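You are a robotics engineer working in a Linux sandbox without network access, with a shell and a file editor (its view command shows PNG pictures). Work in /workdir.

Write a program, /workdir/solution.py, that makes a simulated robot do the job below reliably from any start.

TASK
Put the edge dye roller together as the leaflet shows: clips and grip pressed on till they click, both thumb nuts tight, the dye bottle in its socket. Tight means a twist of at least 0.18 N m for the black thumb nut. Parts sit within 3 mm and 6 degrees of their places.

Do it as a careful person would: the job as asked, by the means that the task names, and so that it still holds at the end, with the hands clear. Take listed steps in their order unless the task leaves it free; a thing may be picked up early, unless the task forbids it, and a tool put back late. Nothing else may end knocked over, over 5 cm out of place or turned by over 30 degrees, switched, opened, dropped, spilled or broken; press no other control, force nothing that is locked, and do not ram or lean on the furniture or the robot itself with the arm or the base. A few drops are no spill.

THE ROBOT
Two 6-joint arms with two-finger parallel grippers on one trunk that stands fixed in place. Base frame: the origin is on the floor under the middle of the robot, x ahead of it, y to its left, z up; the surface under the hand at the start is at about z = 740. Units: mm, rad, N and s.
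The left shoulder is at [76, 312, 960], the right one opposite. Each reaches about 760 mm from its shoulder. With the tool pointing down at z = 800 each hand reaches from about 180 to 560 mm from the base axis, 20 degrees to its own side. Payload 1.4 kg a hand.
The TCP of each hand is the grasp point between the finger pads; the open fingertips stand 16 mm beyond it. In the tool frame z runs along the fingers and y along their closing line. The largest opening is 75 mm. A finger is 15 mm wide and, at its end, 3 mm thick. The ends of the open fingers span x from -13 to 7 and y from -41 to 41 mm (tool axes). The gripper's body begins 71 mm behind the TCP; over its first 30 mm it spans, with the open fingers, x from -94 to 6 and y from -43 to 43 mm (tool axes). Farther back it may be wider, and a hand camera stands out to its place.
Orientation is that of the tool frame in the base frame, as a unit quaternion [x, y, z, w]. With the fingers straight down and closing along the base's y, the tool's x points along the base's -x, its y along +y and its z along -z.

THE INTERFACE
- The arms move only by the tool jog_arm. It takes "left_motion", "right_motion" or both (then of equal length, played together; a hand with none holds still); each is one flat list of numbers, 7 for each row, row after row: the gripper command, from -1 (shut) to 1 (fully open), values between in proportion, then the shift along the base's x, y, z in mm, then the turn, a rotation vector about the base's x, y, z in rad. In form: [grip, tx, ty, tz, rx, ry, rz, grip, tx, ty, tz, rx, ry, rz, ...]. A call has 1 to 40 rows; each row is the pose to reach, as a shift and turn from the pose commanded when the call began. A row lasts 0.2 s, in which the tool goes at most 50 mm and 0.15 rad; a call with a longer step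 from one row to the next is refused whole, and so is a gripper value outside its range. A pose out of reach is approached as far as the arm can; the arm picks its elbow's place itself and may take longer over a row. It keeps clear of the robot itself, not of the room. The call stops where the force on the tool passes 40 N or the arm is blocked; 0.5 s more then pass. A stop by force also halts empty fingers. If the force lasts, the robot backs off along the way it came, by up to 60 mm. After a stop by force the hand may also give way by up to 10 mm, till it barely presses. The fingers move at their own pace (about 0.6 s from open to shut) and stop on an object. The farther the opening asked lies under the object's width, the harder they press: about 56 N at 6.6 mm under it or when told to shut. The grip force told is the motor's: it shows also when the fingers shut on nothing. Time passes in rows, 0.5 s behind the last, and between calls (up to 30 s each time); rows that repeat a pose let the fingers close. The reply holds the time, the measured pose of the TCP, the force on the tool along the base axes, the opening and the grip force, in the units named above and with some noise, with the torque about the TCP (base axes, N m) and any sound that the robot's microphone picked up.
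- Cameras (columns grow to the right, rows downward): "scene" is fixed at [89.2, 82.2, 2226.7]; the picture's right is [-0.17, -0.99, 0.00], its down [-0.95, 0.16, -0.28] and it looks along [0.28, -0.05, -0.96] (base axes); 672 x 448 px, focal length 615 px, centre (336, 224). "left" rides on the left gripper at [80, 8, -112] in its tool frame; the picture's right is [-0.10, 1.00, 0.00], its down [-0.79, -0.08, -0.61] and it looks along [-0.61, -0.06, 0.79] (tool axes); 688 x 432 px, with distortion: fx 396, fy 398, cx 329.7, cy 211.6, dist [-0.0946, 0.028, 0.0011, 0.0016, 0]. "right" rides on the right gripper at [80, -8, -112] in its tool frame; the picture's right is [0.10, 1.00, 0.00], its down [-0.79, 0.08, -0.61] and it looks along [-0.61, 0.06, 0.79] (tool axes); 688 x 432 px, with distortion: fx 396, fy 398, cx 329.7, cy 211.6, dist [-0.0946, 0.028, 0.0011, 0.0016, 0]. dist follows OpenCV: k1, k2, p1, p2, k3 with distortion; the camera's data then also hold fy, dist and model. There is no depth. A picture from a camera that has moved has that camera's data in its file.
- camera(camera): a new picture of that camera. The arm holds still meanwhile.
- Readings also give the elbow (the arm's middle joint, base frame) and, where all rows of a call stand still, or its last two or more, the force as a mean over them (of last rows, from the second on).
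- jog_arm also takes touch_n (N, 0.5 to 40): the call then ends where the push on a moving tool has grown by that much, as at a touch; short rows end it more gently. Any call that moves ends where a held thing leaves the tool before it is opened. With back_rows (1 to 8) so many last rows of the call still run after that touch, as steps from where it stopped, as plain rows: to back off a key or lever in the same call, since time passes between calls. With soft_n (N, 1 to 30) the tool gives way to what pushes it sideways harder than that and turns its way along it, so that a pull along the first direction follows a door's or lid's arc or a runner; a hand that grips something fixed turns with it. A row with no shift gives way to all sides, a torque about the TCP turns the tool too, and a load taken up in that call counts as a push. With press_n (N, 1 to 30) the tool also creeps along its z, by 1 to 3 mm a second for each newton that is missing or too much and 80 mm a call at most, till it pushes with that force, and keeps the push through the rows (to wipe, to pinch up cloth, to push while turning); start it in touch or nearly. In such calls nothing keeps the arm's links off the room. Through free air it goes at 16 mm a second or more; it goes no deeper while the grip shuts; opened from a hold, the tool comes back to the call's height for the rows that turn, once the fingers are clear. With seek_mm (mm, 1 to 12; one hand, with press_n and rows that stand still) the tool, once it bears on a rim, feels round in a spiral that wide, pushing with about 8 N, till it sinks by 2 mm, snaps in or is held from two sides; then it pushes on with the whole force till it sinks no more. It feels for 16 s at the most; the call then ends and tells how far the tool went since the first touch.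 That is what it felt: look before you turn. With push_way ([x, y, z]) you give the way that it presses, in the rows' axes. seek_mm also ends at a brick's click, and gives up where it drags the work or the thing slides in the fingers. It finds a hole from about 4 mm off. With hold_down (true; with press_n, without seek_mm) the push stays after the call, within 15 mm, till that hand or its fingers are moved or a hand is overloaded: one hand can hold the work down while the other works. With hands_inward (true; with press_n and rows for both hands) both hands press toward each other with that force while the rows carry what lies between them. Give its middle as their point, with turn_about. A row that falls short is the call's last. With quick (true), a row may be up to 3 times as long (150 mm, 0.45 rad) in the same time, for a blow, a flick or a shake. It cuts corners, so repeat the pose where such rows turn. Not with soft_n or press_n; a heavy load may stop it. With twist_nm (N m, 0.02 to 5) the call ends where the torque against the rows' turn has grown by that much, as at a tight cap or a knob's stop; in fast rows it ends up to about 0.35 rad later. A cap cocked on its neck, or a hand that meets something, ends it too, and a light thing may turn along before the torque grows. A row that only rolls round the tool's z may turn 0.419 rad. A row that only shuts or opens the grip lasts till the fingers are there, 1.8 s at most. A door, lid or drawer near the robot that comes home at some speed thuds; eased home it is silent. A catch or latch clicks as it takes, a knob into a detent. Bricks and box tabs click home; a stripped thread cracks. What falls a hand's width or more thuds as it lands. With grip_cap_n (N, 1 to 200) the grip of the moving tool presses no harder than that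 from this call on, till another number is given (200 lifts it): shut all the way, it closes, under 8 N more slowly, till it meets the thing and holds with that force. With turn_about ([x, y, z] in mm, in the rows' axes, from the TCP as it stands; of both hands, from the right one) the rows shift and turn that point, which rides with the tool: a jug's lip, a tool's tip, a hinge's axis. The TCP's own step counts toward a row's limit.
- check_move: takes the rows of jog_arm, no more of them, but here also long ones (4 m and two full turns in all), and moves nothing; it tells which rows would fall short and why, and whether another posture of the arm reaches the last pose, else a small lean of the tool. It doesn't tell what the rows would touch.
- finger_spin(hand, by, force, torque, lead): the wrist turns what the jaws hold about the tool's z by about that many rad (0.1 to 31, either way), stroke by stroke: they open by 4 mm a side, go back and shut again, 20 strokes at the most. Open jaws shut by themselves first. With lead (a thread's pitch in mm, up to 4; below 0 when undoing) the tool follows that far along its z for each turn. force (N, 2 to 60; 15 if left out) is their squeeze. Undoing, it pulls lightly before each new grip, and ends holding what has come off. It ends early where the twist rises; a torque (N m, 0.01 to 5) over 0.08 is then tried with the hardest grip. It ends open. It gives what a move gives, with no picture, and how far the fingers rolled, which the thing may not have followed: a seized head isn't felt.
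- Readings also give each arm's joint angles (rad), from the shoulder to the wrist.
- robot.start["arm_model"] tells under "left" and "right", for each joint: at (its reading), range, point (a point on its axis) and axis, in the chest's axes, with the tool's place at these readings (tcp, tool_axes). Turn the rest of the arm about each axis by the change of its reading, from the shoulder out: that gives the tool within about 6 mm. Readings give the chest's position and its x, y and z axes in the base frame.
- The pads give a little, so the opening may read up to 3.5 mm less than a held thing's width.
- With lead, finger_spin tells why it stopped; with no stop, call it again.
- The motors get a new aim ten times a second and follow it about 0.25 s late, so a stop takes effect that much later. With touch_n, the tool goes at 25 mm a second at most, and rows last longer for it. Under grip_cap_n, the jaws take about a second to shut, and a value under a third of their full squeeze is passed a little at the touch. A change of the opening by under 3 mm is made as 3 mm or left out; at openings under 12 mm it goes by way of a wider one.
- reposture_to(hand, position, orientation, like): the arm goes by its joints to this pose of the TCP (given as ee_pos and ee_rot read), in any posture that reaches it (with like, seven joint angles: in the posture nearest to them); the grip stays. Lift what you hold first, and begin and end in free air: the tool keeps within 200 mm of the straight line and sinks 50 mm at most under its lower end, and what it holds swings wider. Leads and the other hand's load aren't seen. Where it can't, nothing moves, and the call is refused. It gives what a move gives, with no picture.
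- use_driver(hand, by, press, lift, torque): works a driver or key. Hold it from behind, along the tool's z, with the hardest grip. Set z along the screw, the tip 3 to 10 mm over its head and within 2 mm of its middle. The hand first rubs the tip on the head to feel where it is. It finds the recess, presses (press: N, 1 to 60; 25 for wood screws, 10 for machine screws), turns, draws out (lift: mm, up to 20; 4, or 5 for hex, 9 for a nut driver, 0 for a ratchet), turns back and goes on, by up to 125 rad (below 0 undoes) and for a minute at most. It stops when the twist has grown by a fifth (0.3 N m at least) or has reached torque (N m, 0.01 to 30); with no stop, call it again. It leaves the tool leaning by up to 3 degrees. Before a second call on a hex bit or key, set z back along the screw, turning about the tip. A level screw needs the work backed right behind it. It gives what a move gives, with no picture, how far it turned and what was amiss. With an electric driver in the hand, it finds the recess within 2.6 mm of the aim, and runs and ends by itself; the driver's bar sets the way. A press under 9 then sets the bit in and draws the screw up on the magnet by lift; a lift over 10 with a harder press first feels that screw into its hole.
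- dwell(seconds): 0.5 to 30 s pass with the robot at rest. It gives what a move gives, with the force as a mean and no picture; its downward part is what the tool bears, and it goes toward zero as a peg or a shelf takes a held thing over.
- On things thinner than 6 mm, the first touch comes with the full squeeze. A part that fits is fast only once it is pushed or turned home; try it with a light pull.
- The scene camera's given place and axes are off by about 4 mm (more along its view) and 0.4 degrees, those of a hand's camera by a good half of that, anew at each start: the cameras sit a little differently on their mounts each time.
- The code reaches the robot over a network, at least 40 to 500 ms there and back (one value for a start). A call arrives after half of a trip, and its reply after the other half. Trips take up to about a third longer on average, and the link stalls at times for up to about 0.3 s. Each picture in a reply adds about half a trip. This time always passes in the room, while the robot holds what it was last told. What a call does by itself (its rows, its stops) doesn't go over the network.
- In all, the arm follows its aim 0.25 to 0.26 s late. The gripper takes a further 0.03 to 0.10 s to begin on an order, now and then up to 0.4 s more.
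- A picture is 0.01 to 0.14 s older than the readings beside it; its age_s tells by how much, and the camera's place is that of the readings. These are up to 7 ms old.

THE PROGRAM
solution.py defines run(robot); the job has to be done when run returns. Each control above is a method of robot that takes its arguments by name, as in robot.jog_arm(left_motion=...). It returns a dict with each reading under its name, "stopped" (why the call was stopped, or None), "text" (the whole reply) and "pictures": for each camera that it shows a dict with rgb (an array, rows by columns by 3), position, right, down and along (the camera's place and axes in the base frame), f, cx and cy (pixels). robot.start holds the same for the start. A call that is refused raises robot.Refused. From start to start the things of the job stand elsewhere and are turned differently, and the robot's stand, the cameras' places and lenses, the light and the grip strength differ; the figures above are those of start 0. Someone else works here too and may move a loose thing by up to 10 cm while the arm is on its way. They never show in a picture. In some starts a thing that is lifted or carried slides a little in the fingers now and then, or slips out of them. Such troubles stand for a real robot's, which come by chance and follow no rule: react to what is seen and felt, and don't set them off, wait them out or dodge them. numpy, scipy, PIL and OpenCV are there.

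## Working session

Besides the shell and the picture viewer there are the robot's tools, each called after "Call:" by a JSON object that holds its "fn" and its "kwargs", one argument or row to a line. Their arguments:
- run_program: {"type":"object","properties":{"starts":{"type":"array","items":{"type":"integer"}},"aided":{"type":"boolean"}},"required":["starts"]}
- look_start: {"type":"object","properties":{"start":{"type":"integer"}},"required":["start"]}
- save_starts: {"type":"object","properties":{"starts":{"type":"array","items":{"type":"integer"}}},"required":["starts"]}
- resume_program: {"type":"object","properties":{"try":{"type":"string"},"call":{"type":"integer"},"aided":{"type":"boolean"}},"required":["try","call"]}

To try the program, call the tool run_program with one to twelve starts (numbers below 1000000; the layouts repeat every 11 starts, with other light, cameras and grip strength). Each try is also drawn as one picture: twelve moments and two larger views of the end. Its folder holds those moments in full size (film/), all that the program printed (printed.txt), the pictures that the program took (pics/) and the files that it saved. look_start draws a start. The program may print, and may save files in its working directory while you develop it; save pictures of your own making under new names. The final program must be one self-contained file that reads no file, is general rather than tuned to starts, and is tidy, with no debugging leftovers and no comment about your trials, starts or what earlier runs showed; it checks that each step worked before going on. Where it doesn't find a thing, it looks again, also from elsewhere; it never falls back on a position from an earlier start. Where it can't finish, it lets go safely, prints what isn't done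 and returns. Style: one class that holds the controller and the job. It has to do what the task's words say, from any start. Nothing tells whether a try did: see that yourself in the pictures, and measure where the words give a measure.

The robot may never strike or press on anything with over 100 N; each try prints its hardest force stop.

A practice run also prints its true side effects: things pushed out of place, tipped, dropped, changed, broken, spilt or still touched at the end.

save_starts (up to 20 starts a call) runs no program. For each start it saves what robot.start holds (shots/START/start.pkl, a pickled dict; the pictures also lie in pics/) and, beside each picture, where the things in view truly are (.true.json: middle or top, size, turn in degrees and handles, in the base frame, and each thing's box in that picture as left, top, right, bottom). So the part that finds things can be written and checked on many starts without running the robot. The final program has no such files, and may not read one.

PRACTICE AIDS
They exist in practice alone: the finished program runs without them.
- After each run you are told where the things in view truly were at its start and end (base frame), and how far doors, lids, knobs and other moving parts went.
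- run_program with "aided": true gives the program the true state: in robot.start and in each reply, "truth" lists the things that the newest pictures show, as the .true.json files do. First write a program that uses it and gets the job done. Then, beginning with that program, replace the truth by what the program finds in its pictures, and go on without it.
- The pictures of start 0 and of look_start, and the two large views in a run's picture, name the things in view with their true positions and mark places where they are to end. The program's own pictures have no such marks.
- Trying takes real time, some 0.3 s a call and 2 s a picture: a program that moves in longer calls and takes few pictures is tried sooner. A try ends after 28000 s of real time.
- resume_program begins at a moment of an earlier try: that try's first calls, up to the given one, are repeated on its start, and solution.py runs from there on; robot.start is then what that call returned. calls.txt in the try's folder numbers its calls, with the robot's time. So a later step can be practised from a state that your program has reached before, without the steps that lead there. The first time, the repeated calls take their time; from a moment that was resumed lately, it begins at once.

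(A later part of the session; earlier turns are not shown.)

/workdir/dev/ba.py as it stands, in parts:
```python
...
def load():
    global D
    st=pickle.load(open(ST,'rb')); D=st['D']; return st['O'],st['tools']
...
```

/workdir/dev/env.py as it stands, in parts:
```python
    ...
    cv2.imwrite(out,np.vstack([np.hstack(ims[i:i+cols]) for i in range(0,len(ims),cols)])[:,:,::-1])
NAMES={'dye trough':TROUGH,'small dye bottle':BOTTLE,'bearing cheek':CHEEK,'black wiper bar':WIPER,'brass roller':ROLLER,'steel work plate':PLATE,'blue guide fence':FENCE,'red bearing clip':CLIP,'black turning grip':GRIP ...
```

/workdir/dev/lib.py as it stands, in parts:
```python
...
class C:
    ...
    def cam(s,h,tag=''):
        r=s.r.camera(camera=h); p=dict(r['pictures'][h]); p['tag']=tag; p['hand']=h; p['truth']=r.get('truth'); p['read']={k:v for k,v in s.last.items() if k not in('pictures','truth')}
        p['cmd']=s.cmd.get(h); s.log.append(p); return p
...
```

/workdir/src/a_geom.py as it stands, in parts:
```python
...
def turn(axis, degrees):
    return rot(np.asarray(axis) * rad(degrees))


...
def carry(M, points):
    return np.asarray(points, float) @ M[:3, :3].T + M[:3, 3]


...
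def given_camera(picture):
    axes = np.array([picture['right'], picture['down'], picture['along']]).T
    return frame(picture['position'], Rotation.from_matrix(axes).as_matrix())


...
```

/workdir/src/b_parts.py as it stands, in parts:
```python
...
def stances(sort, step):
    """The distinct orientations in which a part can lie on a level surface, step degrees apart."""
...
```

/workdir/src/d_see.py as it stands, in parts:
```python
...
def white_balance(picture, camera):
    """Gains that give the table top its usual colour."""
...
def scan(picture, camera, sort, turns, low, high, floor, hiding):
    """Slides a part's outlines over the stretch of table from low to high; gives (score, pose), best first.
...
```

```bash
cd /workdir; cat > tmp/sc.py <<'E'
exec(open('/workdir/dev/env.py').read())
ims=[]
for st in map(int,sys.argv[1:]):
    s=pickle.load(open(f'/workdir/shots/{st}/start.pkl','rb')); p=s['pictures']['scene']; cam=given_camera(p)
    g=white_balance(p,cam); p['levels']=p['rgb']*g
    T=json.load(open(f'/workdir/shots/{st}/pics/000_scene.true.json'))['things']; o=f'{st} cam{cam[:3,3].round()} f{p["f"]:.0f} '; t0=time.time(); im=None; items=[]
    for sort in (BASE,PARTS_BOARD,ROLLER_REST,BOTTLE,NUT,CLIP,TROUGH):
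        big=sort in (BASE,PARTS_BOARD,ROLLER_REST)
        turns=[turn(Z,a) for a in np.arange(-36,37,6 if sort is not BASE else 12)] if big else [R for k,R in stances(sort,15 if sort.radius>30 else 30) if k<2]
        t=time.time(); F=scan(p,cam,sort,turns,*WORK_AREA,TABLE,[]); t=time.time()-t; K=[]
        for sc,M in F:
            c=carry(M,sort.middle)
            if all(norm((c-k[1])[:2])>max(25,sort.radius*.6) for k in K): K.append((sc,c,M))
            if len(K)>11: break
        tr=[np.array(x['centre']) for x in T if NAMES.get(x['name']) is sort]; hit=[]
        for x in tr:
            d=[norm((k[1]-x)[:2]) for k in K]; i=int(np.argmin(d)); hit.append(f'#{i}:{K[i][0]:.2f}' if d[i]<30 else 'MISS')
        fp=[k[0] for k in K if all(norm((k[1]-x)[:2])>30 for x in tr)]
        o+=f' | {sort.name} {",".join(hit)} fp{fp[0]:.2f}'+(f',{fp[1]:.2f}' if sort is BASE else '')
    print(o,round(time.time()-t0,1),flush=True)
E
(timeout 500 python3 tmp/sc.py 0 1 2 3 4 5 6 7 8 9 > tmp/o1.txt 2>&1 &  timeout 500 python3 tmp/sc.py 10 11 12 13 14 15 16 17 18 19 > tmp/o2.txt 2>&1; wait); cat tmp/o1.txt tmp/o2.txt | sed 's/  */ /g;s/parts board/L/;s/roller rest/R/'
```

```text
0 cam[ 89. 82. 2227.] f615 | base fp0.71,0.60 | L #0:0.71 fp0.51 | R #3:0.47 fp0.61 | bottle #0:0.71 fp0.58 | nut #2:0.77,#0:0.94 fp0.78 | clip MISS,#1:0.38 fp0.39 | trough #3:0.80 fp0.87 2.7
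1 cam[ 262. -384. 1921.] f423 | base fp0.64,0.58 | L fp0.79 | R #2:0.52 fp0.59 | bottle #1:0.59 fp0.67 | nut #4:0.68,#0:0.93 fp0.73 | clip MISS,#0:0.56 fp0.42 | trough #0:0.89 fp0.86 2.9
2 cam[ 238. 220. 1932.] f543 | base fp0.79,0.60 | L #0:0.77 fp0.52 | R #4:0.47 fp0.57 | bottle #0:0.81 fp0.58 | nut #1:0.96,#0:0.96 fp0.78 | clip #0:0.58,MISS fp0.43 | trough #1:0.87 fp0.88 3.2
3 cam[ 220. -76. 1954.] f513 | base fp0.75,0.62 | L fp0.76 | R #1:0.55 fp0.64 | bottle #0:0.73 fp0.67 | nut #1:0.94,#0:0.95 fp0.76 | clip #1:0.52,#0:0.60 fp0.41 | trough #4:0.83 fp0.89 2.9
4 cam[ 230. -106. 1908.] f347 | base fp0.67,0.61 | L #0:0.75 fp0.50 | R MISS fp0.60 | bottle #0:0.74 fp0.67 | nut #4:0.60,MISS fp0.73 | clip #0:0.57,#3:0.43 fp0.50 | trough #0:0.87 fp0.87 3.3
5 cam[ 276. 11. 1929.] f535 | base fp0.80,0.59 | L #0:0.70 fp0.55 | R #1:0.57 fp0.60 | bottle #0:0.63 fp0.58 | nut #0:0.93,#1:0.91 fp0.72 | clip #0:0.50,#1:0.46 fp0.40 | trough #2:0.85 fp0.87 2.7
6 cam[ 312. 194. 1892.] f429 | base fp0.76,0.59 | L #0:0.72 fp0.49 | R #5:0.42 fp0.54 | bottle #0:0.84 fp0.59 | nut #0:0.95,#1:0.94 fp0.73 | clip MISS,MISS fp0.39 | trough #5:0.78 fp0.89 2.9
7 cam[ 246. -1. 1910.] f520 | base fp0.78,0.58 | L #0:0.77 fp0.53 | R #1:0.52 fp0.63 | bottle #0:0.70 fp0.63 | nut #1:0.93,#0:0.95 fp0.73 | clip #1:0.46,#0:0.51 fp0.41 | trough #0:0.88 fp0.85 3.1
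8 cam[ 214. -7. 1885.] f466 | base fp0.75,0.58 | L #0:0.70 fp0.61 | R #1:0.56 fp0.58 | bottle #0:0.68 fp0.62 | nut #0:0.93,#1:0.88 fp0.72 | clip MISS,#0:0.50 fp0.42 | trough #0:0.93 fp0.87 3.0
9 cam[ 282. 149. 1899.] f550 | base fp0.70,0.62 | L #0:0.77 fp0.58 | R #1:0.60 fp0.65 | bottle #0:0.64 fp0.62 | nut #0:0.95,#1:0.94 fp0.69 | clip #1:0.41,#0:0.49 fp0.39 | trough #0:0.93 fp0.85 3.1
10 cam[ 59. 318. 2190.] f615 | base fp0.57,0.57 | L #0:0.72 fp0.58 | R #1:0.52 fp0.56 | bottle MISS fp0.56 | nut #1:0.87,#0:0.94 fp0.66 | clip #0:0.46,MISS fp0.41 | trough #7:0.77 fp0.89 2.9
11 cam[ 322. 287. 1882.] f456 | base fp0.83,0.59 | L #0:0.67 fp0.60 | R #0:0.59 fp0.56 | bottle #0:0.71 fp0.58 | nut #0:0.94,#1:0.93 fp0.82 | clip #3:0.38,MISS fp0.42 | trough #1:0.86 fp0.91 2.6
12 cam[ 251. -138. 1949.] f507 | base fp0.77,0.60 | L fp0.78 | R #1:0.58 fp0.66 | bottle #0:0.78 fp0.56 | nut #0:0.93,#1:0.92 fp0.73 | clip #1:0.46,#0:0.53 fp0.40 | trough #0:0.90 fp0.86 2.9
13 cam[ 120. -20. 1915.] f528 | base fp0.77,0.58 | L #0:0.72 fp0.60 | R #1:0.58 fp0.61 | bottle #0:0.72 fp0.55 | nut #0:0.93,#1:0.93 fp0.72 | clip #0:0.54,#1:0.46 fp0.42 | trough #3:0.83 fp0.86 2.7
14 cam[ 244. -113. 1957.] f480 | base fp0.80,0.61 | L fp0.74 | R #1:0.55 fp0.65 | bottle #1:0.65 fp0.67 | nut #1:0.93,#0:0.93 fp0.74 | clip #0:0.52,#1:0.51 fp0.39 | trough #4:0.82 fp0.91 3.1
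15 cam[ 159. -28. 2256.] f615 | base fp0.67,0.56 | L #0:0.76 fp0.48 | R #3:0.48 fp0.55 | bottle #0:0.64 fp0.56 | nut MISS,MISS fp0.74 | clip #0:0.52,MISS fp0.39 | trough #0:0.83 fp0.82 2.5
16 cam[ 300. -37. 1934.] f513 | base fp0.76,0.58 | L #0:0.74 fp0.54 | R #1:0.54 fp0.64 | bottle #0:0.69 fp0.68 | nut #0:0.95,#1:0.95 fp0.73 | clip #0:0.50,#1:0.45 fp0.41 | trough #0:0.89 fp0.89 2.8
17 cam[ 238. 372. 2129.] f600 | base fp0.76,0.59 | L #0:0.71 fp0.53 | R #1:0.49 fp0.57 | bottle #0:0.79 fp0.54 | nut #0:0.95,#1:0.93 fp0.72 | clip MISS,#4:0.38 fp0.41 | trough #1:0.85 fp0.89 2.8
18 cam[ 198. -17. 1896.] f531 | base fp0.78,0.61 | L #0:0.75 fp0.52 | R #1:0.50 fp0.61 | bottle #0:0.70 fp0.60 | nut #1:0.94,#0:0.94 fp0.72 | clip #1:0.46,#0:0.46 fp0.40 | trough #0:0.87 fp0.86 2.8
19 cam[ 128. -31. 2225.] f615 | base fp0.76,0.59 | L #0:0.68 fp0.56 | R #0:0.57 fp0.53 | bottle #1:0.60 fp0.64 | nut #0:0.94,#1:0.84 fp0.73 | clip #5:0.36,#0:0.48 fp0.38 | trough #0:0.89 fp0.85 2.5
```

```bash
cd /workdir; ls -la . src dev tmp runs | head -150; wc -l src/*.py dev/*.py
```

```text
.:
total 40
drwxr-xr-x  9 agent agent 4096 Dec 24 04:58 .
drwxr-xr-x 22 root  root  4096 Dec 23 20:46 ..
drwxr-xr-x  3 agent agent 4096 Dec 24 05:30 dev
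drwxr-xr-x  2 agent agent 4096 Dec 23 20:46 pics
drwxr-xr-x 12 agent agent 4096 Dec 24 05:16 runs
drwxr-xr-x 22 agent agent 4096 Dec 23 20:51 shots
-rw-r--r--  1 agent agent  350 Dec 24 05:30 solution.py
drwxr-xr-x  2 agent agent 4096 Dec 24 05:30 src
drwxr-xr-x  3 agent agent 4096 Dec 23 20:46 start0
drwxr-xr-x  2 agent agent 4096 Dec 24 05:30 tmp

dev:
total 50848
drwxr-xr-x 3 agent agent     4096 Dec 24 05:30 .
drwxr-xr-x 9 agent agent     4096 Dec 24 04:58 ..
drwxr-xr-x 2 agent agent     4096 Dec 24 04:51 __pycache__
-rw-r--r-- 1 agent agent     4615 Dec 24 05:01 ba.py
-rw-r--r-- 1 agent agent    14071 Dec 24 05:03 ba_state.pkl
-rw-r--r-- 1 agent agent     1322 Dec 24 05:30 env.py
-rw-r--r-- 1 agent agent     3815 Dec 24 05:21 fing.py
-rw-r--r-- 1 agent agent     4716 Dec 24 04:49 lib.py
-rw-r--r-- 1 agent agent     1582 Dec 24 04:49 mock.py
-rw-r--r-- 1 agent agent     6795 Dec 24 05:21 mounts.pkl
-rw-r--r-- 1 agent agent     3823 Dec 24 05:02 shapes0.py
-rw-r--r-- 1 agent agent      462 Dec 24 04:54 sheet.py
-rw-r--r-- 1 agent agent 51987421 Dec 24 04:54 survey.pkl
-rw-r--r-- 1 agent agent     2361 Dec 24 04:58 vis.py

runs:
total 48
drwxr-xr-x 12 agent agent 4096 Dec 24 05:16 .
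drwxr-xr-x  9 agent agent 4096 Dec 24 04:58 ..
drwxr-xr-x  3 agent agent 4096 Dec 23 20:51 002_start1
drwxr-xr-x  4 agent agent 4096 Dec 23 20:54 003_start0
drwxr-xr-x  4 agent agent 4096 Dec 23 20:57 004_start0
drwxr-xr-x  4 agent agent 4096 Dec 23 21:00 005_start4
drwxr-xr-x  4 agent agent 4096 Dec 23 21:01 006_start4
drwxr-xr-x  4 agent agent 4096 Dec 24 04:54 007_start4
drwxr-xr-x  4 agent agent 4096 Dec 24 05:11 008_start15
drwxr-xr-x  4 agent agent 4096 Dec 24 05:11 008_start4
drwxr-xr-x  4 agent agent 4096 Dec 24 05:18 009_start15
drwxr-xr-x  4 agent agent 4096 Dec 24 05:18 009_start4

src:
total 52
drwxr-xr-x 2 agent agent  4096 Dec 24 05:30 .
drwxr-xr-x 9 agent agent  4096 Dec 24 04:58 ..
-rw-r--r-- 1 agent agent 13296 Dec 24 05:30 a_geom.py
-rw-r--r-- 1 agent agent  8016 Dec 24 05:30 b_parts.py
-rw-r--r-- 1 agent agent  9288 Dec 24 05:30 c_arm.py
-rw-r--r-- 1 agent agent  7720 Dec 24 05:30 d_see.py

tmp:
total 18276
drwxr-xr-x 2 agent agent    4096 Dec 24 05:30 .
drwxr-xr-x 9 agent agent    4096 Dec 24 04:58 ..
-rw-r--r-- 1 agent agent 1731929 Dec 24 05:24 a.png
-rw-r--r-- 1 agent agent 3972671 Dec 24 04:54 b.png
-rw-r--r-- 1 agent agent     796 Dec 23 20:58 basepos.py
-rw-r--r-- 1 agent agent 3937915 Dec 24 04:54 c.png
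-rw-r--r-- 1 agent agent 3396982 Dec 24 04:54 d.png
-rw-r--r-- 1 agent agent    1560 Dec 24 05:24 k.py
-rw-r--r-- 1 agent agent    5468 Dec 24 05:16 log.pkl
-rw-r--r-- 1 agent agent 1845616 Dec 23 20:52 m0.png
-rw-r--r-- 1 agent agent 1886447 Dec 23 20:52 m1.png
-rw-r--r-- 1 agent agent 1834772 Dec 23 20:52 m2.png
-rw-r--r-- 1 agent agent     581 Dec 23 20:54 mont.py
-rw-r--r-- 1 agent agent   32354 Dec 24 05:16 mv.pkl
-rw-r--r-- 1 agent agent    2162 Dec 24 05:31 o1.txt
-rw-r--r-- 1 agent agent    2175 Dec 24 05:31 o2.txt
-rw-r--r-- 1 agent agent     680 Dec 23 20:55 reach.py
-rw-r--r-- 1 agent agent    1415 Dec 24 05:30 sc.py
-rw-r--r-- 1 agent agent    4167 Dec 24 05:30 scene.pkl
-rw-r--r-- 1 agent agent     462 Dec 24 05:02 t1.py
-rw-r--r-- 1 agent agent    1309 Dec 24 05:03 t2.py
-rw-r--r-- 1 agent agent     677 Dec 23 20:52 tri.py
  301 src/a_geom.py
  135 src/b_parts.py
  178 src/c_arm.py
  148 src/d_see.py
   67 dev/ba.py
   17 dev/env.py
   61 dev/fing.py
   86 dev/lib.py
   26 dev/mock.py
   54 dev/shapes0.py
    9 dev/sheet.py
   44 dev/vis.py
 1126 total
```

```bash
cd /workdir; cat src/a_geom.py
```

```text
from functools import cache
from types import SimpleNamespace as Record

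import cv2
import numpy as np
from scipy.ndimage import gaussian_filter1d
from scipy.spatial import ConvexHull
from scipy.spatial.transform import Rotation

X, Y, Z = np.eye(3)
inv = np.linalg.inv
norm = np.linalg.norm
rad = np.radians


# ---------------------------------------------------------------- geometry

def unit(v):
    return np.asarray(v, float) / (norm(v, axis=-1, keepdims=True) + 1e-12)


def rot(vector):
    return cv2.Rodrigues(np.array(vector, float))[0]


def turn(axis, degrees):
    return rot(np.asarray(axis) * rad(degrees))


def rotvec(R):
    return Rotation.from_matrix(R[:3, :3]).as_rotvec()


def frame(p=(0, 0, 0), R=None):
    M = np.eye(4)
    M[:3, 3] = p
    if R is not None:
        M[:3, :3] = R
    return M


def carry(M, points):
    return np.asarray(points, float) @ M[:3, :3].T + M[:3, 3]


def shifted(M, by):
    return frame(M[:3, 3] + by, M[:3, :3])


def nudged(M, twist):
    """M turned about its own origin by twist[3:] and shifted by twist[:3] (outer axes)."""
    return frame(M[:3, 3] + twist[:3], rot(twist[3:]) @ M[:3, :3])


def gap(A, B):
    """The twist that takes pose B to pose A."""
    return np.r_[A[:3, 3] - B[:3, 3], rotvec(A[:3, :3] @ B[:3, :3].T)]


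def heading(v):
    return np.degrees(np.arctan2(v[1], v[0]))


def angle(a, b):
    return np.degrees(np.arccos(np.clip(unit(a) @ unit(b), -1, 1)))


def swing(a, b):
    """The shortest turn that takes direction a to direction b."""
    return turn(unit(np.cross(a, b)), angle(a, b))


# ---------------------------------------------------------------- shapes
# A shape is a union of convex solids, with points sampled along its edges.

TONES = dict(table=(200, 200, 190), green=(52, 95, 70), wood=(170, 120, 66), red=(180, 42, 38),
             black=(45, 45, 47), blue=(40, 78, 155), brass=(175, 130, 25), cream=(200, 197, 182),
             brown=(52, 32, 28), white=(200, 200, 205), steel=(np.nan,) * 3)


def hull(corners, tone, step=3.0, edges=True):
    corners = np.array(corners, float)
    planes = np.unique(ConvexHull(corners).equations.round(4) + 0.0, axis=0)
    on = np.abs(corners @ planes[:, :3].T + planes[:, 3]) < 0.03
    rows = []
    for i in range(len(planes) if edges else 0):
        for j in range(i):
            both = corners[on[:, i] & on[:, j]]
            if len(both) == 2:
                n = max(1, round(norm(both[1] - both[0]) / step))
                for s in (np.arange(n) + 0.5) / n:
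                    rows.append([both[0] + s * (both[1] - both[0]), unit(both[1] - both[0]),
                                 planes[i, :3], planes[j, :3]])
    middle = corners.mean(axis=0)
    return Record(planes=planes, corners=corners, tone=tone, rows=np.reshape(rows, (-1, 4, 3)), hole=False,
                  middle=middle, radius=norm(corners - middle, axis=1).max())


def box(xs, ys, zs, tone, step=3.0, edges=True):
    return hull([(x, y, z) for x in xs for y in ys for z in zs], tone, step, edges)


def rod(centre, axis, span, radius, tone, step=3.0, hole=False):
    """A cylinder, or a cone where two radii are given; a hole shows its rims and hides nothing."""
    u = unit(np.cross(axis, Y if abs(axis[2]) > 0.9 else Z))
    v = np.cross(axis, u)
    radii = np.broadcast_to(radius, 2)
    ends = [np.array(centre, float) + s * axis for s in span]

    def spoke(a):
        return np.cos(a) * u + np.sin(a) * v

    def side(a):
        return unit(spoke(a) + axis * (radii[0] - radii[1]) / (span[1] - span[0]))

    rows = []
    for end, r, sign in zip(ends, radii, (-1, 1)):
        for a in np.linspace(0, 2 * np.pi, max(12, round(2 * np.pi * r / step)), endpoint=False):
            rows.append([end + r * spoke(a), spoke(a + np.pi / 2), sign * axis, -side(a) if hole else side(a)])
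    n = max(2, round((span[1] - span[0]) / step))
    for a in np.arange(0 if hole else 30) * np.pi / 15:
        p, q = (end + r * spoke(a) for end, r in zip(ends, radii))
        for s in (np.arange(n) + 0.5) / n:
            rows.append([p + s * (q - p), unit(q - p), side(a - np.pi / 30), side(a + np.pi / 30)])
    corners = [end + r * spoke(a) for end, r in zip(ends, radii) for a in np.arange(12) * np.pi / 6]
    solid = hull(corners, tone, edges=False)
    solid.rows, solid.hole = np.array(rows), hole
    return solid


def depth_in(solid, points):
    return -(points @ solid.planes[:, :3].T + solid.planes[:, 3]).max(axis=-1)


def shape(*parts):
    """Joins solids and drops the edges that the union hides or smooths over."""
    solids = [s for s in parts if not s.hole]
    rows, tones = [], []
    for part in parts:
        p, _, n1, n2 = part.rows.transpose(1, 0, 2)
        keep = np.ones(len(p), bool)
        if not part.hole:
            others = [s for s in solids if s is not part]
            alike = [s for s in others if s.tone == part.tone]

            def inside(a, b, among):
                return sum((depth_in(s, p + 0.2 * (a * n1 + b * n2)) > 0 for s in among), np.zeros(len(p))) > 0

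            keep = ~inside(1, 1, others) | (inside(1, -1, others) != inside(-1, 1, others))
            keep &= inside(1, 1, others) | ~(inside(1, -1, alike) | inside(-1, 1, alike))
        rows.append(part.rows[keep])
        tones += [TONES[part.tone]] * keep.sum()
    return Record(solids=solids, rows=np.concatenate(rows), tones=np.reshape(tones, (-1, 3)),
                  corners=np.concatenate([s.corners for s in solids]))


def first_hits(items, eye, points):
    """Where the rays from eye through points first meet the placed shapes: fraction of the way, and tone."""
    rays = points - eye
    reach = np.full(len(points), np.inf)
    tones = np.tile(np.array(TONES['table'], float), (len(points), 1))
    for form, pose in items:
        start, local = (eye - pose[:3, 3]) @ pose[:3, :3], rays @ pose[:3, :3]
        ways = unit(local)
        for solid in form.solids:
            to = solid.middle - start
            near = np.flatnonzero(to @ to - (ways @ to) ** 2 < solid.radius ** 2)
            if not len(near):
                continue
            slope = local[near] @ solid.planes[:, :3].T + 1e-12
            t = -(solid.planes[:, :3] @ start + solid.planes[:, 3]) / slope
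            enter = np.where(slope < 0, t, 0).max(axis=1)
            hit = (enter < np.where(slope > 0, t, np.inf).min(axis=1)) & (enter < reach[near])
            reach[near[hit]] = enter[hit]
            tones[near[hit]] = TONES[solid.tone]
    return reach, tones


# ---------------------------------------------------------------- pictures

def project(picture, camera, points):
    """Pixels and depths of points, seen from the camera pose."""
    c = carry(inv(camera), points)
    depth = np.maximum(c[..., 2], 1.0)
    x, y = np.clip(c[..., 0] / depth, -1.5, 1.5), np.clip(c[..., 1] / depth, -1.5, 1.5)
    k1, k2, p1, p2, k3 = picture.get('dist', np.zeros(5))
    r2 = x * x + y * y
    gain = 1 + r2 * (k1 + r2 * (k2 + r2 * k3))
    u = x * gain + 2 * p1 * x * y + p2 * (r2 + 2 * x * x)
    v = y * gain + p1 * (r2 + 2 * y * y) + 2 * p2 * x * y
    pixels = np.stack([u * picture['f'] + picture['cx'], v * picture.get('fy', picture['f']) + picture['cy']], -1)
    return pixels, c[..., 2]


def sight(picture, camera, pixels):
    """Unit rays through pixels."""
    K = np.array([[picture['f'], 0, picture['cx']], [0, picture.get('fy', picture['f']), picture['cy']], [0, 0, 1]])
    flat = cv2.undistortPoints(np.reshape(pixels, (-1, 1, 2)).astype(float), K,
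                               np.array(picture.get('dist', np.zeros(5)), float))[:, 0]
    return unit(np.c_[flat, np.ones(len(flat))] @ camera[:3, :3].T)


def given_camera(picture):
    axes = np.array([picture['right'], picture['down'], picture['along']]).T
    return frame(picture['position'], Rotation.from_matrix(axes).as_matrix())


def in_frame(picture, pixels, depth, border=3):
    height, width = picture['rgb'].shape[:2]
    return (depth > 30) & (pixels > border).all(-1) & (pixels < (width - border, height - border)).all(-1)


def outline(picture, camera, form, pose, scene, border=3):
    """The edge points of a placed shape that the camera should see, and the colour step due at each."""
    eye = camera[:3, 3]
    p = carry(pose, form.rows[:, 0])
    along, n1, n2 = (form.rows[:, k] @ pose[:3, :3].T for k in (1, 2, 3))
    way = unit(eye - p)
    f1, f2 = (n1 * way).sum(1), (n2 * way).sum(1)
    rim = f1 * f2 < 0
    pixels, depth = project(picture, camera, p)
    crease = (f1 > 0.06) & (f2 > 0.06) & ((n1 * n2).sum(1) < 0.9)
    end_on = np.abs((along * way).sum(1)) > 0.97
    k = np.flatnonzero((rim | crease) & in_frame(picture, pixels, depth, border) & ~end_on)
    across = unit(np.cross(along[k], way[k]))
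    across *= np.sign((across * (n1 + n2)[k]).sum(1, keepdims=True) + 1e-9)
    beside = np.where(rim[k], depth[k] * 1.2 / picture['f'], 0)
    reach, tones = first_hits(scene, eye, p[k] + across * beside[:, None])
    clear = (1 - reach) * depth[k] < np.where(rim[k], 2.2, 0.7)
    due = np.where(rim[k, None], tones - form.tones[k], np.nan)
    k, across, due = k[clear], across[clear], due[clear]
    run = unit(project(picture, camera, p[k] + 0.5 * along[k])[0] - pixels[k])
    normal = run[:, ::-1] * (1, -1)
    step = ((project(picture, camera, p[k] + 0.1 * across)[0] - pixels[k]) * normal).sum(1, keepdims=True) * 10
    return Record(points=p[k], pixels=pixels[k], normal=normal * np.sign(step), due=due, rim=rim[k],
                  tones=form.tones[k], gain=across * np.abs(step))


def edge_marks(picture, line, span, count=5):
    """For each outline point the likeliest edges within span pixels across it: offsets and strengths."""
    offsets = np.arange(-span - 3, span + 3.01, 0.5)
    grid = line.pixels[:, None] + offsets[None, :, None] * line.normal[:, None]
    run = (line.normal[:, ::-1] * (1, -1))[:, None]
    colours = sum(cv2.remap(picture['levels'], (grid + s * run).astype(np.float32), None, cv2.INTER_LINEAR,
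                            borderMode=cv2.BORDER_REPLICATE) for s in (-1.3, 0, 1.3)) / 3
    slope = gaussian_filter1d(colours, 1.3, axis=1, order=1) * 2
    known = np.nan_to_num(norm(line.due, axis=1)) > 45
    way = np.where(known[:, None], unit(np.nan_to_num(line.due)), 0)
    size = norm(slope, axis=2)
    fits = np.where(known[:, None], np.clip(0.25 + 1.5 * (slope * way[:, None]).sum(2) / (size + 1e-6), 0.03, 1), 1)
    floor = 2.0 + 0.035 * colours.mean(axis=2) + np.where(known, 0.03 * np.nan_to_num(norm(line.due, axis=1)), 0)[:, None]
    a, b, c = size[:, :-2], size[:, 1:-1], size[:, 2:]
    strength = np.where((b > a) & (b >= c) & (np.abs(offsets[1:-1]) <= span),
                        (fits * size ** 2 / (size ** 2 + floor ** 2))[:, 1:-1], 0)
    where = offsets[1:-1] + 0.25 * np.clip((a - c) / np.minimum(a - 2 * b + c, -1e-6), -1, 1)
    best = np.argsort(-strength, axis=1)[:, :count]
    return np.take_along_axis(where, best, 1), np.take_along_axis(strength, best, 1)


def support(where, strength, moved, blur):
    """How well marks lie on an outline that was moved across itself, and each mark's share in that."""
    near = strength * np.exp(-0.5 * ((where - moved[:, None]) / blur) ** 2)
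    total = near.sum(1) + 0.12
    return near.max(1), near / total[:, None]


def best_shift(J, where, strength, spread, mean, search, rng):
    """The parameter change (prior: mean, and spread as a matrix root) that lays an outline on its marks.

    Returns the change and the information that the picture gives about it."""
    A = J @ spread
    zero = np.linalg.lstsq(spread, -mean, rcond=None)[0]
    rest = J @ mean
    worth = min(1.0, 6.0 / np.sqrt(len(J)))

    def settle(e, blurs):
        for blur in blurs:
            share = support(where, strength, A @ e + rest, blur)[1]
            w = share.sum(1) * worth / blur ** 2
            aim = (share * where).sum(1) / (share.sum(1) + 1e-9) - rest
            e = np.linalg.solve((A.T * w) @ A + np.eye(len(e)), A.T @ (w * aim))
        fit = support(where, strength, A @ e + rest, 1.0)[0]
        return worth * np.log(fit + 0.2).sum() - 0.5 * e @ e, e, w

    seeds = [zero]
    if search:
        span = np.abs(where[strength > 0]).max(initial=1) + 4
        bins = np.arange(-span, span, 0.5)
        few = rng.permutation(len(J))[:260]
        tries = rng.normal(size=(2500, len(zero))) * rng.uniform(0.3, 1.3, (2500, 1))
        for blur, keep in ((max(2.0, span / 7), 60), (max(1.6, span / 12), 30), (1.3, 6)):
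            table = np.log(0.2 + (strength[few, :, None] * np.exp(
                -0.5 * ((where[few, :, None] - bins) / blur) ** 2)).max(1))
            at = np.clip((tries @ A[few].T + rest[few] + span) * 2 + 0.5, 0, len(bins) - 1).astype(int)
            score = table[np.arange(len(few)), at].mean(1) * len(J) * worth - 0.5 * (tries ** 2).sum(1)
            kept = tries[np.argsort(-score)[:keep]]
            scatter = np.linalg.cholesky(inv(A.T @ A / len(A) * len(zero) / blur ** 2 + 4 * np.eye(len(zero))))
            tries = np.repeat(kept, 30, axis=0) + rng.normal(size=(30 * keep, len(zero))) @ scatter.T
        seeds += list(kept)
    _, e, w = max((settle(e, (1.8, 1.4, 1.1, 0.9, 0.8, 0.7)) for e in seeds), key=lambda r: r[0])
    return spread @ e + mean, (J.T * w) @ J
```

```bash
cd /workdir; cat src/b_parts.py
```

```text
# ---------------------------------------------------------------- the kit
# Each part is described as it sits in the finished roller, in the base's axes.

TABLE = 740.0
ORIGIN = np.zeros(3)
SIDES = (-1, 1)
LEVEL = np.eye(3)


def pinch(point, axis, width, face, cost=0.0):
    """Two opposite faces for the pads: where to aim, the closing line, and the faces' extent (low, high)."""
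    return Record(point=np.array(point, float), axis=axis, width=width, face=np.array(face, float), cost=cost)


def kind(name, parts, seats=(), pinches=(), rests=(LEVEL,), fold=1, axis=Z, weight=0.0, entry=0.0, way=-Z):
    """fold: order of symmetry about axis; rests: ways it can lie; entry: travel along way from touch to seat."""
    form = shape(*parts)
    middle = (form.corners.min(axis=0) + form.corners.max(axis=0)) / 2
    return Record(name=name, form=form, seats=[frame(p) for p in seats], pinches=pinches, rests=rests, axis=axis,
                  spins=np.array([frame(R=turn(axis, 360 * k / fold)) for k in range(fold)]), weight=weight,
                  entry=entry, way=way, middle=middle, radius=norm(form.corners - middle, axis=1).max())


def base_solids():
    solids = [box((-79.6, 79.6), (-99.8, 99.8), (0, 11.3), 'green', 4),
              rod((30.2, 78.2, 0), Z, (11.3, 27.6), 20.4, 'green'),
              rod((30.2, 78.2, 0), Z, (11.3, 27.6), 16.5, 'green', hole=True)]
    for s in SIDES:
        y, wall = 36.5 * s, (11.3, 25.3)
        solids += [box((62.7 * s, 77.7 * s), (-13.6, 39.7), (11.3, 67.4), 'green'),
                   rod((70 * s, 28, 0), Z, (67.4, 87.1), 2.6, 'steel', 2),
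                   box((49.2 * s, 52.9 * s), (-19.7, 19.7), (11.3, 16.8), 'green'),
                   box((-12, 12), (99.8 * s, 122.2 * s), (0, 2.9), 'steel')]
        for t in SIDES:
            solids += [box((-49.7, 49.7), (y + 5.5 * t, y + 9.4 * t), wall, 'green'),
                       box((45.7 * t, 49.7 * t), (y - 5.5, y + 5.5), wall, 'green')]
    return solids


def prism(sides, radius, zs, tone):
    turns = (np.arange(sides) + 0.5) * 2 * np.pi / sides
    return hull([(radius * np.cos(a), radius * np.sin(a), z) for a in turns for z in zs], tone, 2)


BASE = kind('base', base_solids())
PARTS_BOARD = kind('parts board', [
    box((-85, 85), (-145, 145), (0, 8.3), 'wood', 5),
    *[box((-65, 5), (y + 5.5 * s, y + 11.3 * s), (8.3, 20), 'wood', 5) for y in (25, -35) for s in SIDES],
    *[box((60 + 3 * s, 60 + 9 * s), (y - 4, y + 4), (8.3, 19), 'wood', 5) for y in (15, -45) for s in SIDES],
    *[box((x, x + 10), (-120, -100), (8.3, 17), 'wood', 5) for x in (-70, -50, 0, 20)]])
ROLLER_REST = kind('roller rest', [
    box((-90, 90), (-150, 150), (0, 8.3), 'wood', 5),
    *[box((40.4 * s, 50 * s), (-145, -20.4), (8.3, 20.2), 'wood', 5) for s in SIDES],
    *[box((-50 + 5 * s, -50 + 18 * s), (y - 4, y + 4), (8.3, 44), 'wood', 5) for y in (55, 135) for s in SIDES],
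    *[box((40 + 13 * s, 40 + 17 * s), (117, 146), (8.3, 14), 'wood', 5) for s in SIDES]])
TROUGH = kind('trough', [
    box((-46, 46), (-24, 24), (0, 2), 'cream'),
    *[box((-47.8, 47.8), (24 * s, 25.8 * s), (0, 27.6), 'cream') for s in SIDES],
    *[box((46 * s, 47.8 * s), (-24, 24), (0, 27.6), 'cream') for s in SIDES]],
    seats=[(0, 0, 12)], fold=2, weight=0.4, entry=14,
    pinches=[pinch((0, 0, 23), Y, 52, ((-48, 0, 0), (48, 0, 28))),
             *[pinch((47 * s, 0, 21), X, 2, ((47 * s, -24, 2), (47 * s, 24, 28)), 3) for s in SIDES],
             pinch((0, 25, 21), Y, 2, ((-46, 25, 2), (46, 25, 28)), 3)])
CHEEK = kind('cheek', [
    box(xs, (-5, 5), (0, top), 'steel', 2) for xs, top in
    (((-45, -12.9), 46), ((-12.9, -3.3), 32), ((-3.3, 22.7), 46), ((22.7, 29), 30), ((29, 45), 46))],
    seats=[(0, -36.5, 12), (0, 36.5, 12)], weight=1.1, entry=14,
    pinches=[pinch((4, 0, 39), Y, 10, ((-3, 0, 0), (22, 0, 46)))])
ROLLER = kind('roller', [
    rod(ORIGIN, Y, (-9.8, 9.8), 27.9, 'brass'), rod(ORIGIN, Y, (-63.4, 46.2), 4, 'steel', 2),
    *[rod((0, 28 * s, 0), Y, (-2.3, 2.3), 6.4, 'steel', 2) for s in SIDES]],
    seats=[(-8, 0, 48)], fold=24, axis=Y, weight=4.0, entry=16.5,
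    pinches=[pinch((0, 0, 16), Y, 20, ((-14, 0, 5), (14, 0, 26)))])
WIPER = kind('wiper', [box((-2.5, 2.5), (-46, 46), (0, 15), 'black', 2),
                       box((-2.5, 2.5), (-13.5, 13.5), (15, 24), 'black', 2)],
             seats=[(25.9, 0, 42)], fold=2, weight=0.1, entry=16,
             pinches=[pinch((0, 0, 19), X, 5, ((0, -13, 0), (0, 13, 24))),
                      pinch((0, 0, 20), Y, 27, ((-2.5, 0, 15), (2.5, 0, 24)), 0.5)])
CLIP = kind('clip', [box((-13.8, 13.8), (-6.8, 6.8), (6, 14), 'red', 1.5),
                     box((-3.7, 3.7), (-3.9, 3.9), (0, 6), 'red', 1.5)],
            seats=[(-8, -36.5, 52), (-8, 36.5, 52)], fold=2, weight=0.05, entry=6,
            rests=(LEVEL, turn(X, 180), turn(X, 90), turn(Y, 90), turn(Y, 28)),
            pinches=[pinch((0, 0, 10), Y, 14, ((-14, 0, 6), (14, 0, 14))),
                     pinch((0, 0, 10), X, 28, ((0, -7, 6), (0, 7, 14)), 0.3)])
GRIP = kind('grip', [rod(ORIGIN, Y, (-9.8, 9.8), 16, 'black', 2),
                     rod(ORIGIN, Y, (-4, 9.8), 4.2, 'black', 1.5, hole=True)],
            seats=[(-8, -60, 48)], fold=24, axis=Y, weight=0.2, entry=14, way=Y,
            rests=(LEVEL, turn(X, 90), turn(X, -90)),
            pinches=[pinch(ORIGIN, X, 32, ((0, -10, -2), (0, 10, 2)))])
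PLATE = kind('plate', [
    *[box(xs, ys, (0, 4.8), 'steel') for xs, ys in (((-80, 80), (-29, -23.6)), ((-80, 80), (1.5, 29)),
                                                    ((-80, -31.4), (-23.6, 1.5)), ((15, 80), (-23.6, 1.5)))],
    *[rod((70 * s, 17, 0), Z, (0, 4.8), 3.8, 'steel', 1.5, hole=True) for s in SIDES]],
    seats=[(0, 11, 68)], weight=3.0, entry=19.5, pinches=[pinch((0, 0, 2.5), Y, 58, ((-80, 0, 0), (80, 0, 5)))])
FENCE = kind('fence', [
    box((-80, 80), (-13.5, 13.5), (0, 3.8), 'blue'), box((-35.6, 35.6), (-13.5, -8.6), (3.8, 20), 'blue'),
    *[rod((70 * s, 1.5, 0), Z, (0, 3.8), 3.8, 'blue', 1.5, hole=True) for s in SIDES]],
    seats=[(0, 26.5, 73)], weight=0.4, entry=14.5, pinches=[pinch((0, -11, 13), Y, 5, ((-35, -11, 4), (35, -11, 20)))])
NUT = kind('nut', [rod(ORIGIN, Z, (12.6, 24.6), 13.7, 'black', 2), rod(ORIGIN, Z, (0, 12.6), 9.15, 'steel', 2),
                   rod(ORIGIN, Z, (0, 24.6), 3.1, 'black', 1.5, hole=True)],
           seats=[(-70, 28, 77), (70, 28, 77)], fold=24, weight=0.3, entry=10.5,
           rests=(LEVEL, turn(X, 180), turn(X, 90), turn(X, 70)),
           pinches=[pinch((0, 0, 19), Y, 27, ((-3, 0, 12.6), (3, 0, 25)))])
BOTTLE = kind('bottle', [
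    rod(ORIGIN, Z, span, radius, tone) for span, radius, tone in
    (((0, 19.8), 16, 'brown'), ((19.8, 54.5), 16, 'white'), ((54.5, 59), 16, 'brown'), ((59, 69.2), (16, 8.8), 'brown'),
     ((69.2, 80.6), 8.8, 'white'), ((80.6, 97), (4.1, 1.8), 'white'))],
    seats=[(30.2, 78.2, 12)], fold=24, weight=0.6, entry=15.6, rests=(LEVEL, turn(X, 90)),
    pinches=[pinch((0, 0, z), Y, 32, ((-2, 0, 2), (2, 0, 59))) for z in (50, 36)])

STEPS = (TROUGH, CHEEK, ROLLER, WIPER, CLIP, GRIP, PLATE, FENCE, NUT, BOTTLE)
STOWED = ((PARTS_BOARD, ((CHEEK, (-30, 25, 9)), (CHEEK, (-30, -35, 9)), (WIPER, (60, -15, 9)))),
          (ROLLER_REST, ((ROLLER, (-50, 95, 41)), (GRIP, (40, 131, 25)), (PLATE, (0, -51, 21)), (FENCE, (0, -125, 21)))))


def lowest(form, pose):
    return carry(pose, form.corners)[:, 2].min()


def resting(sort, R, place):
    """The pose of a part turned by R, with its middle over place and its lowest point at place's height."""
    pose = frame(place - R @ sort.middle, R)
    return shifted(pose, Z * (place[2] - lowest(sort.form, pose)))


def stances(sort, step):
    """The distinct orientations in which a part can lie on a level surface, step degrees apart."""
    found = []
    for k, R in enumerate(sort.rests):
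        lean = abs((R @ sort.axis)[2])
        period = 360 / len(sort.spins) if lean > 0.99 else 360
        found += [(k, turn(Z, yaw) @ R) for yaw in np.arange(0, period - 1e-6, step)]
    return found
```

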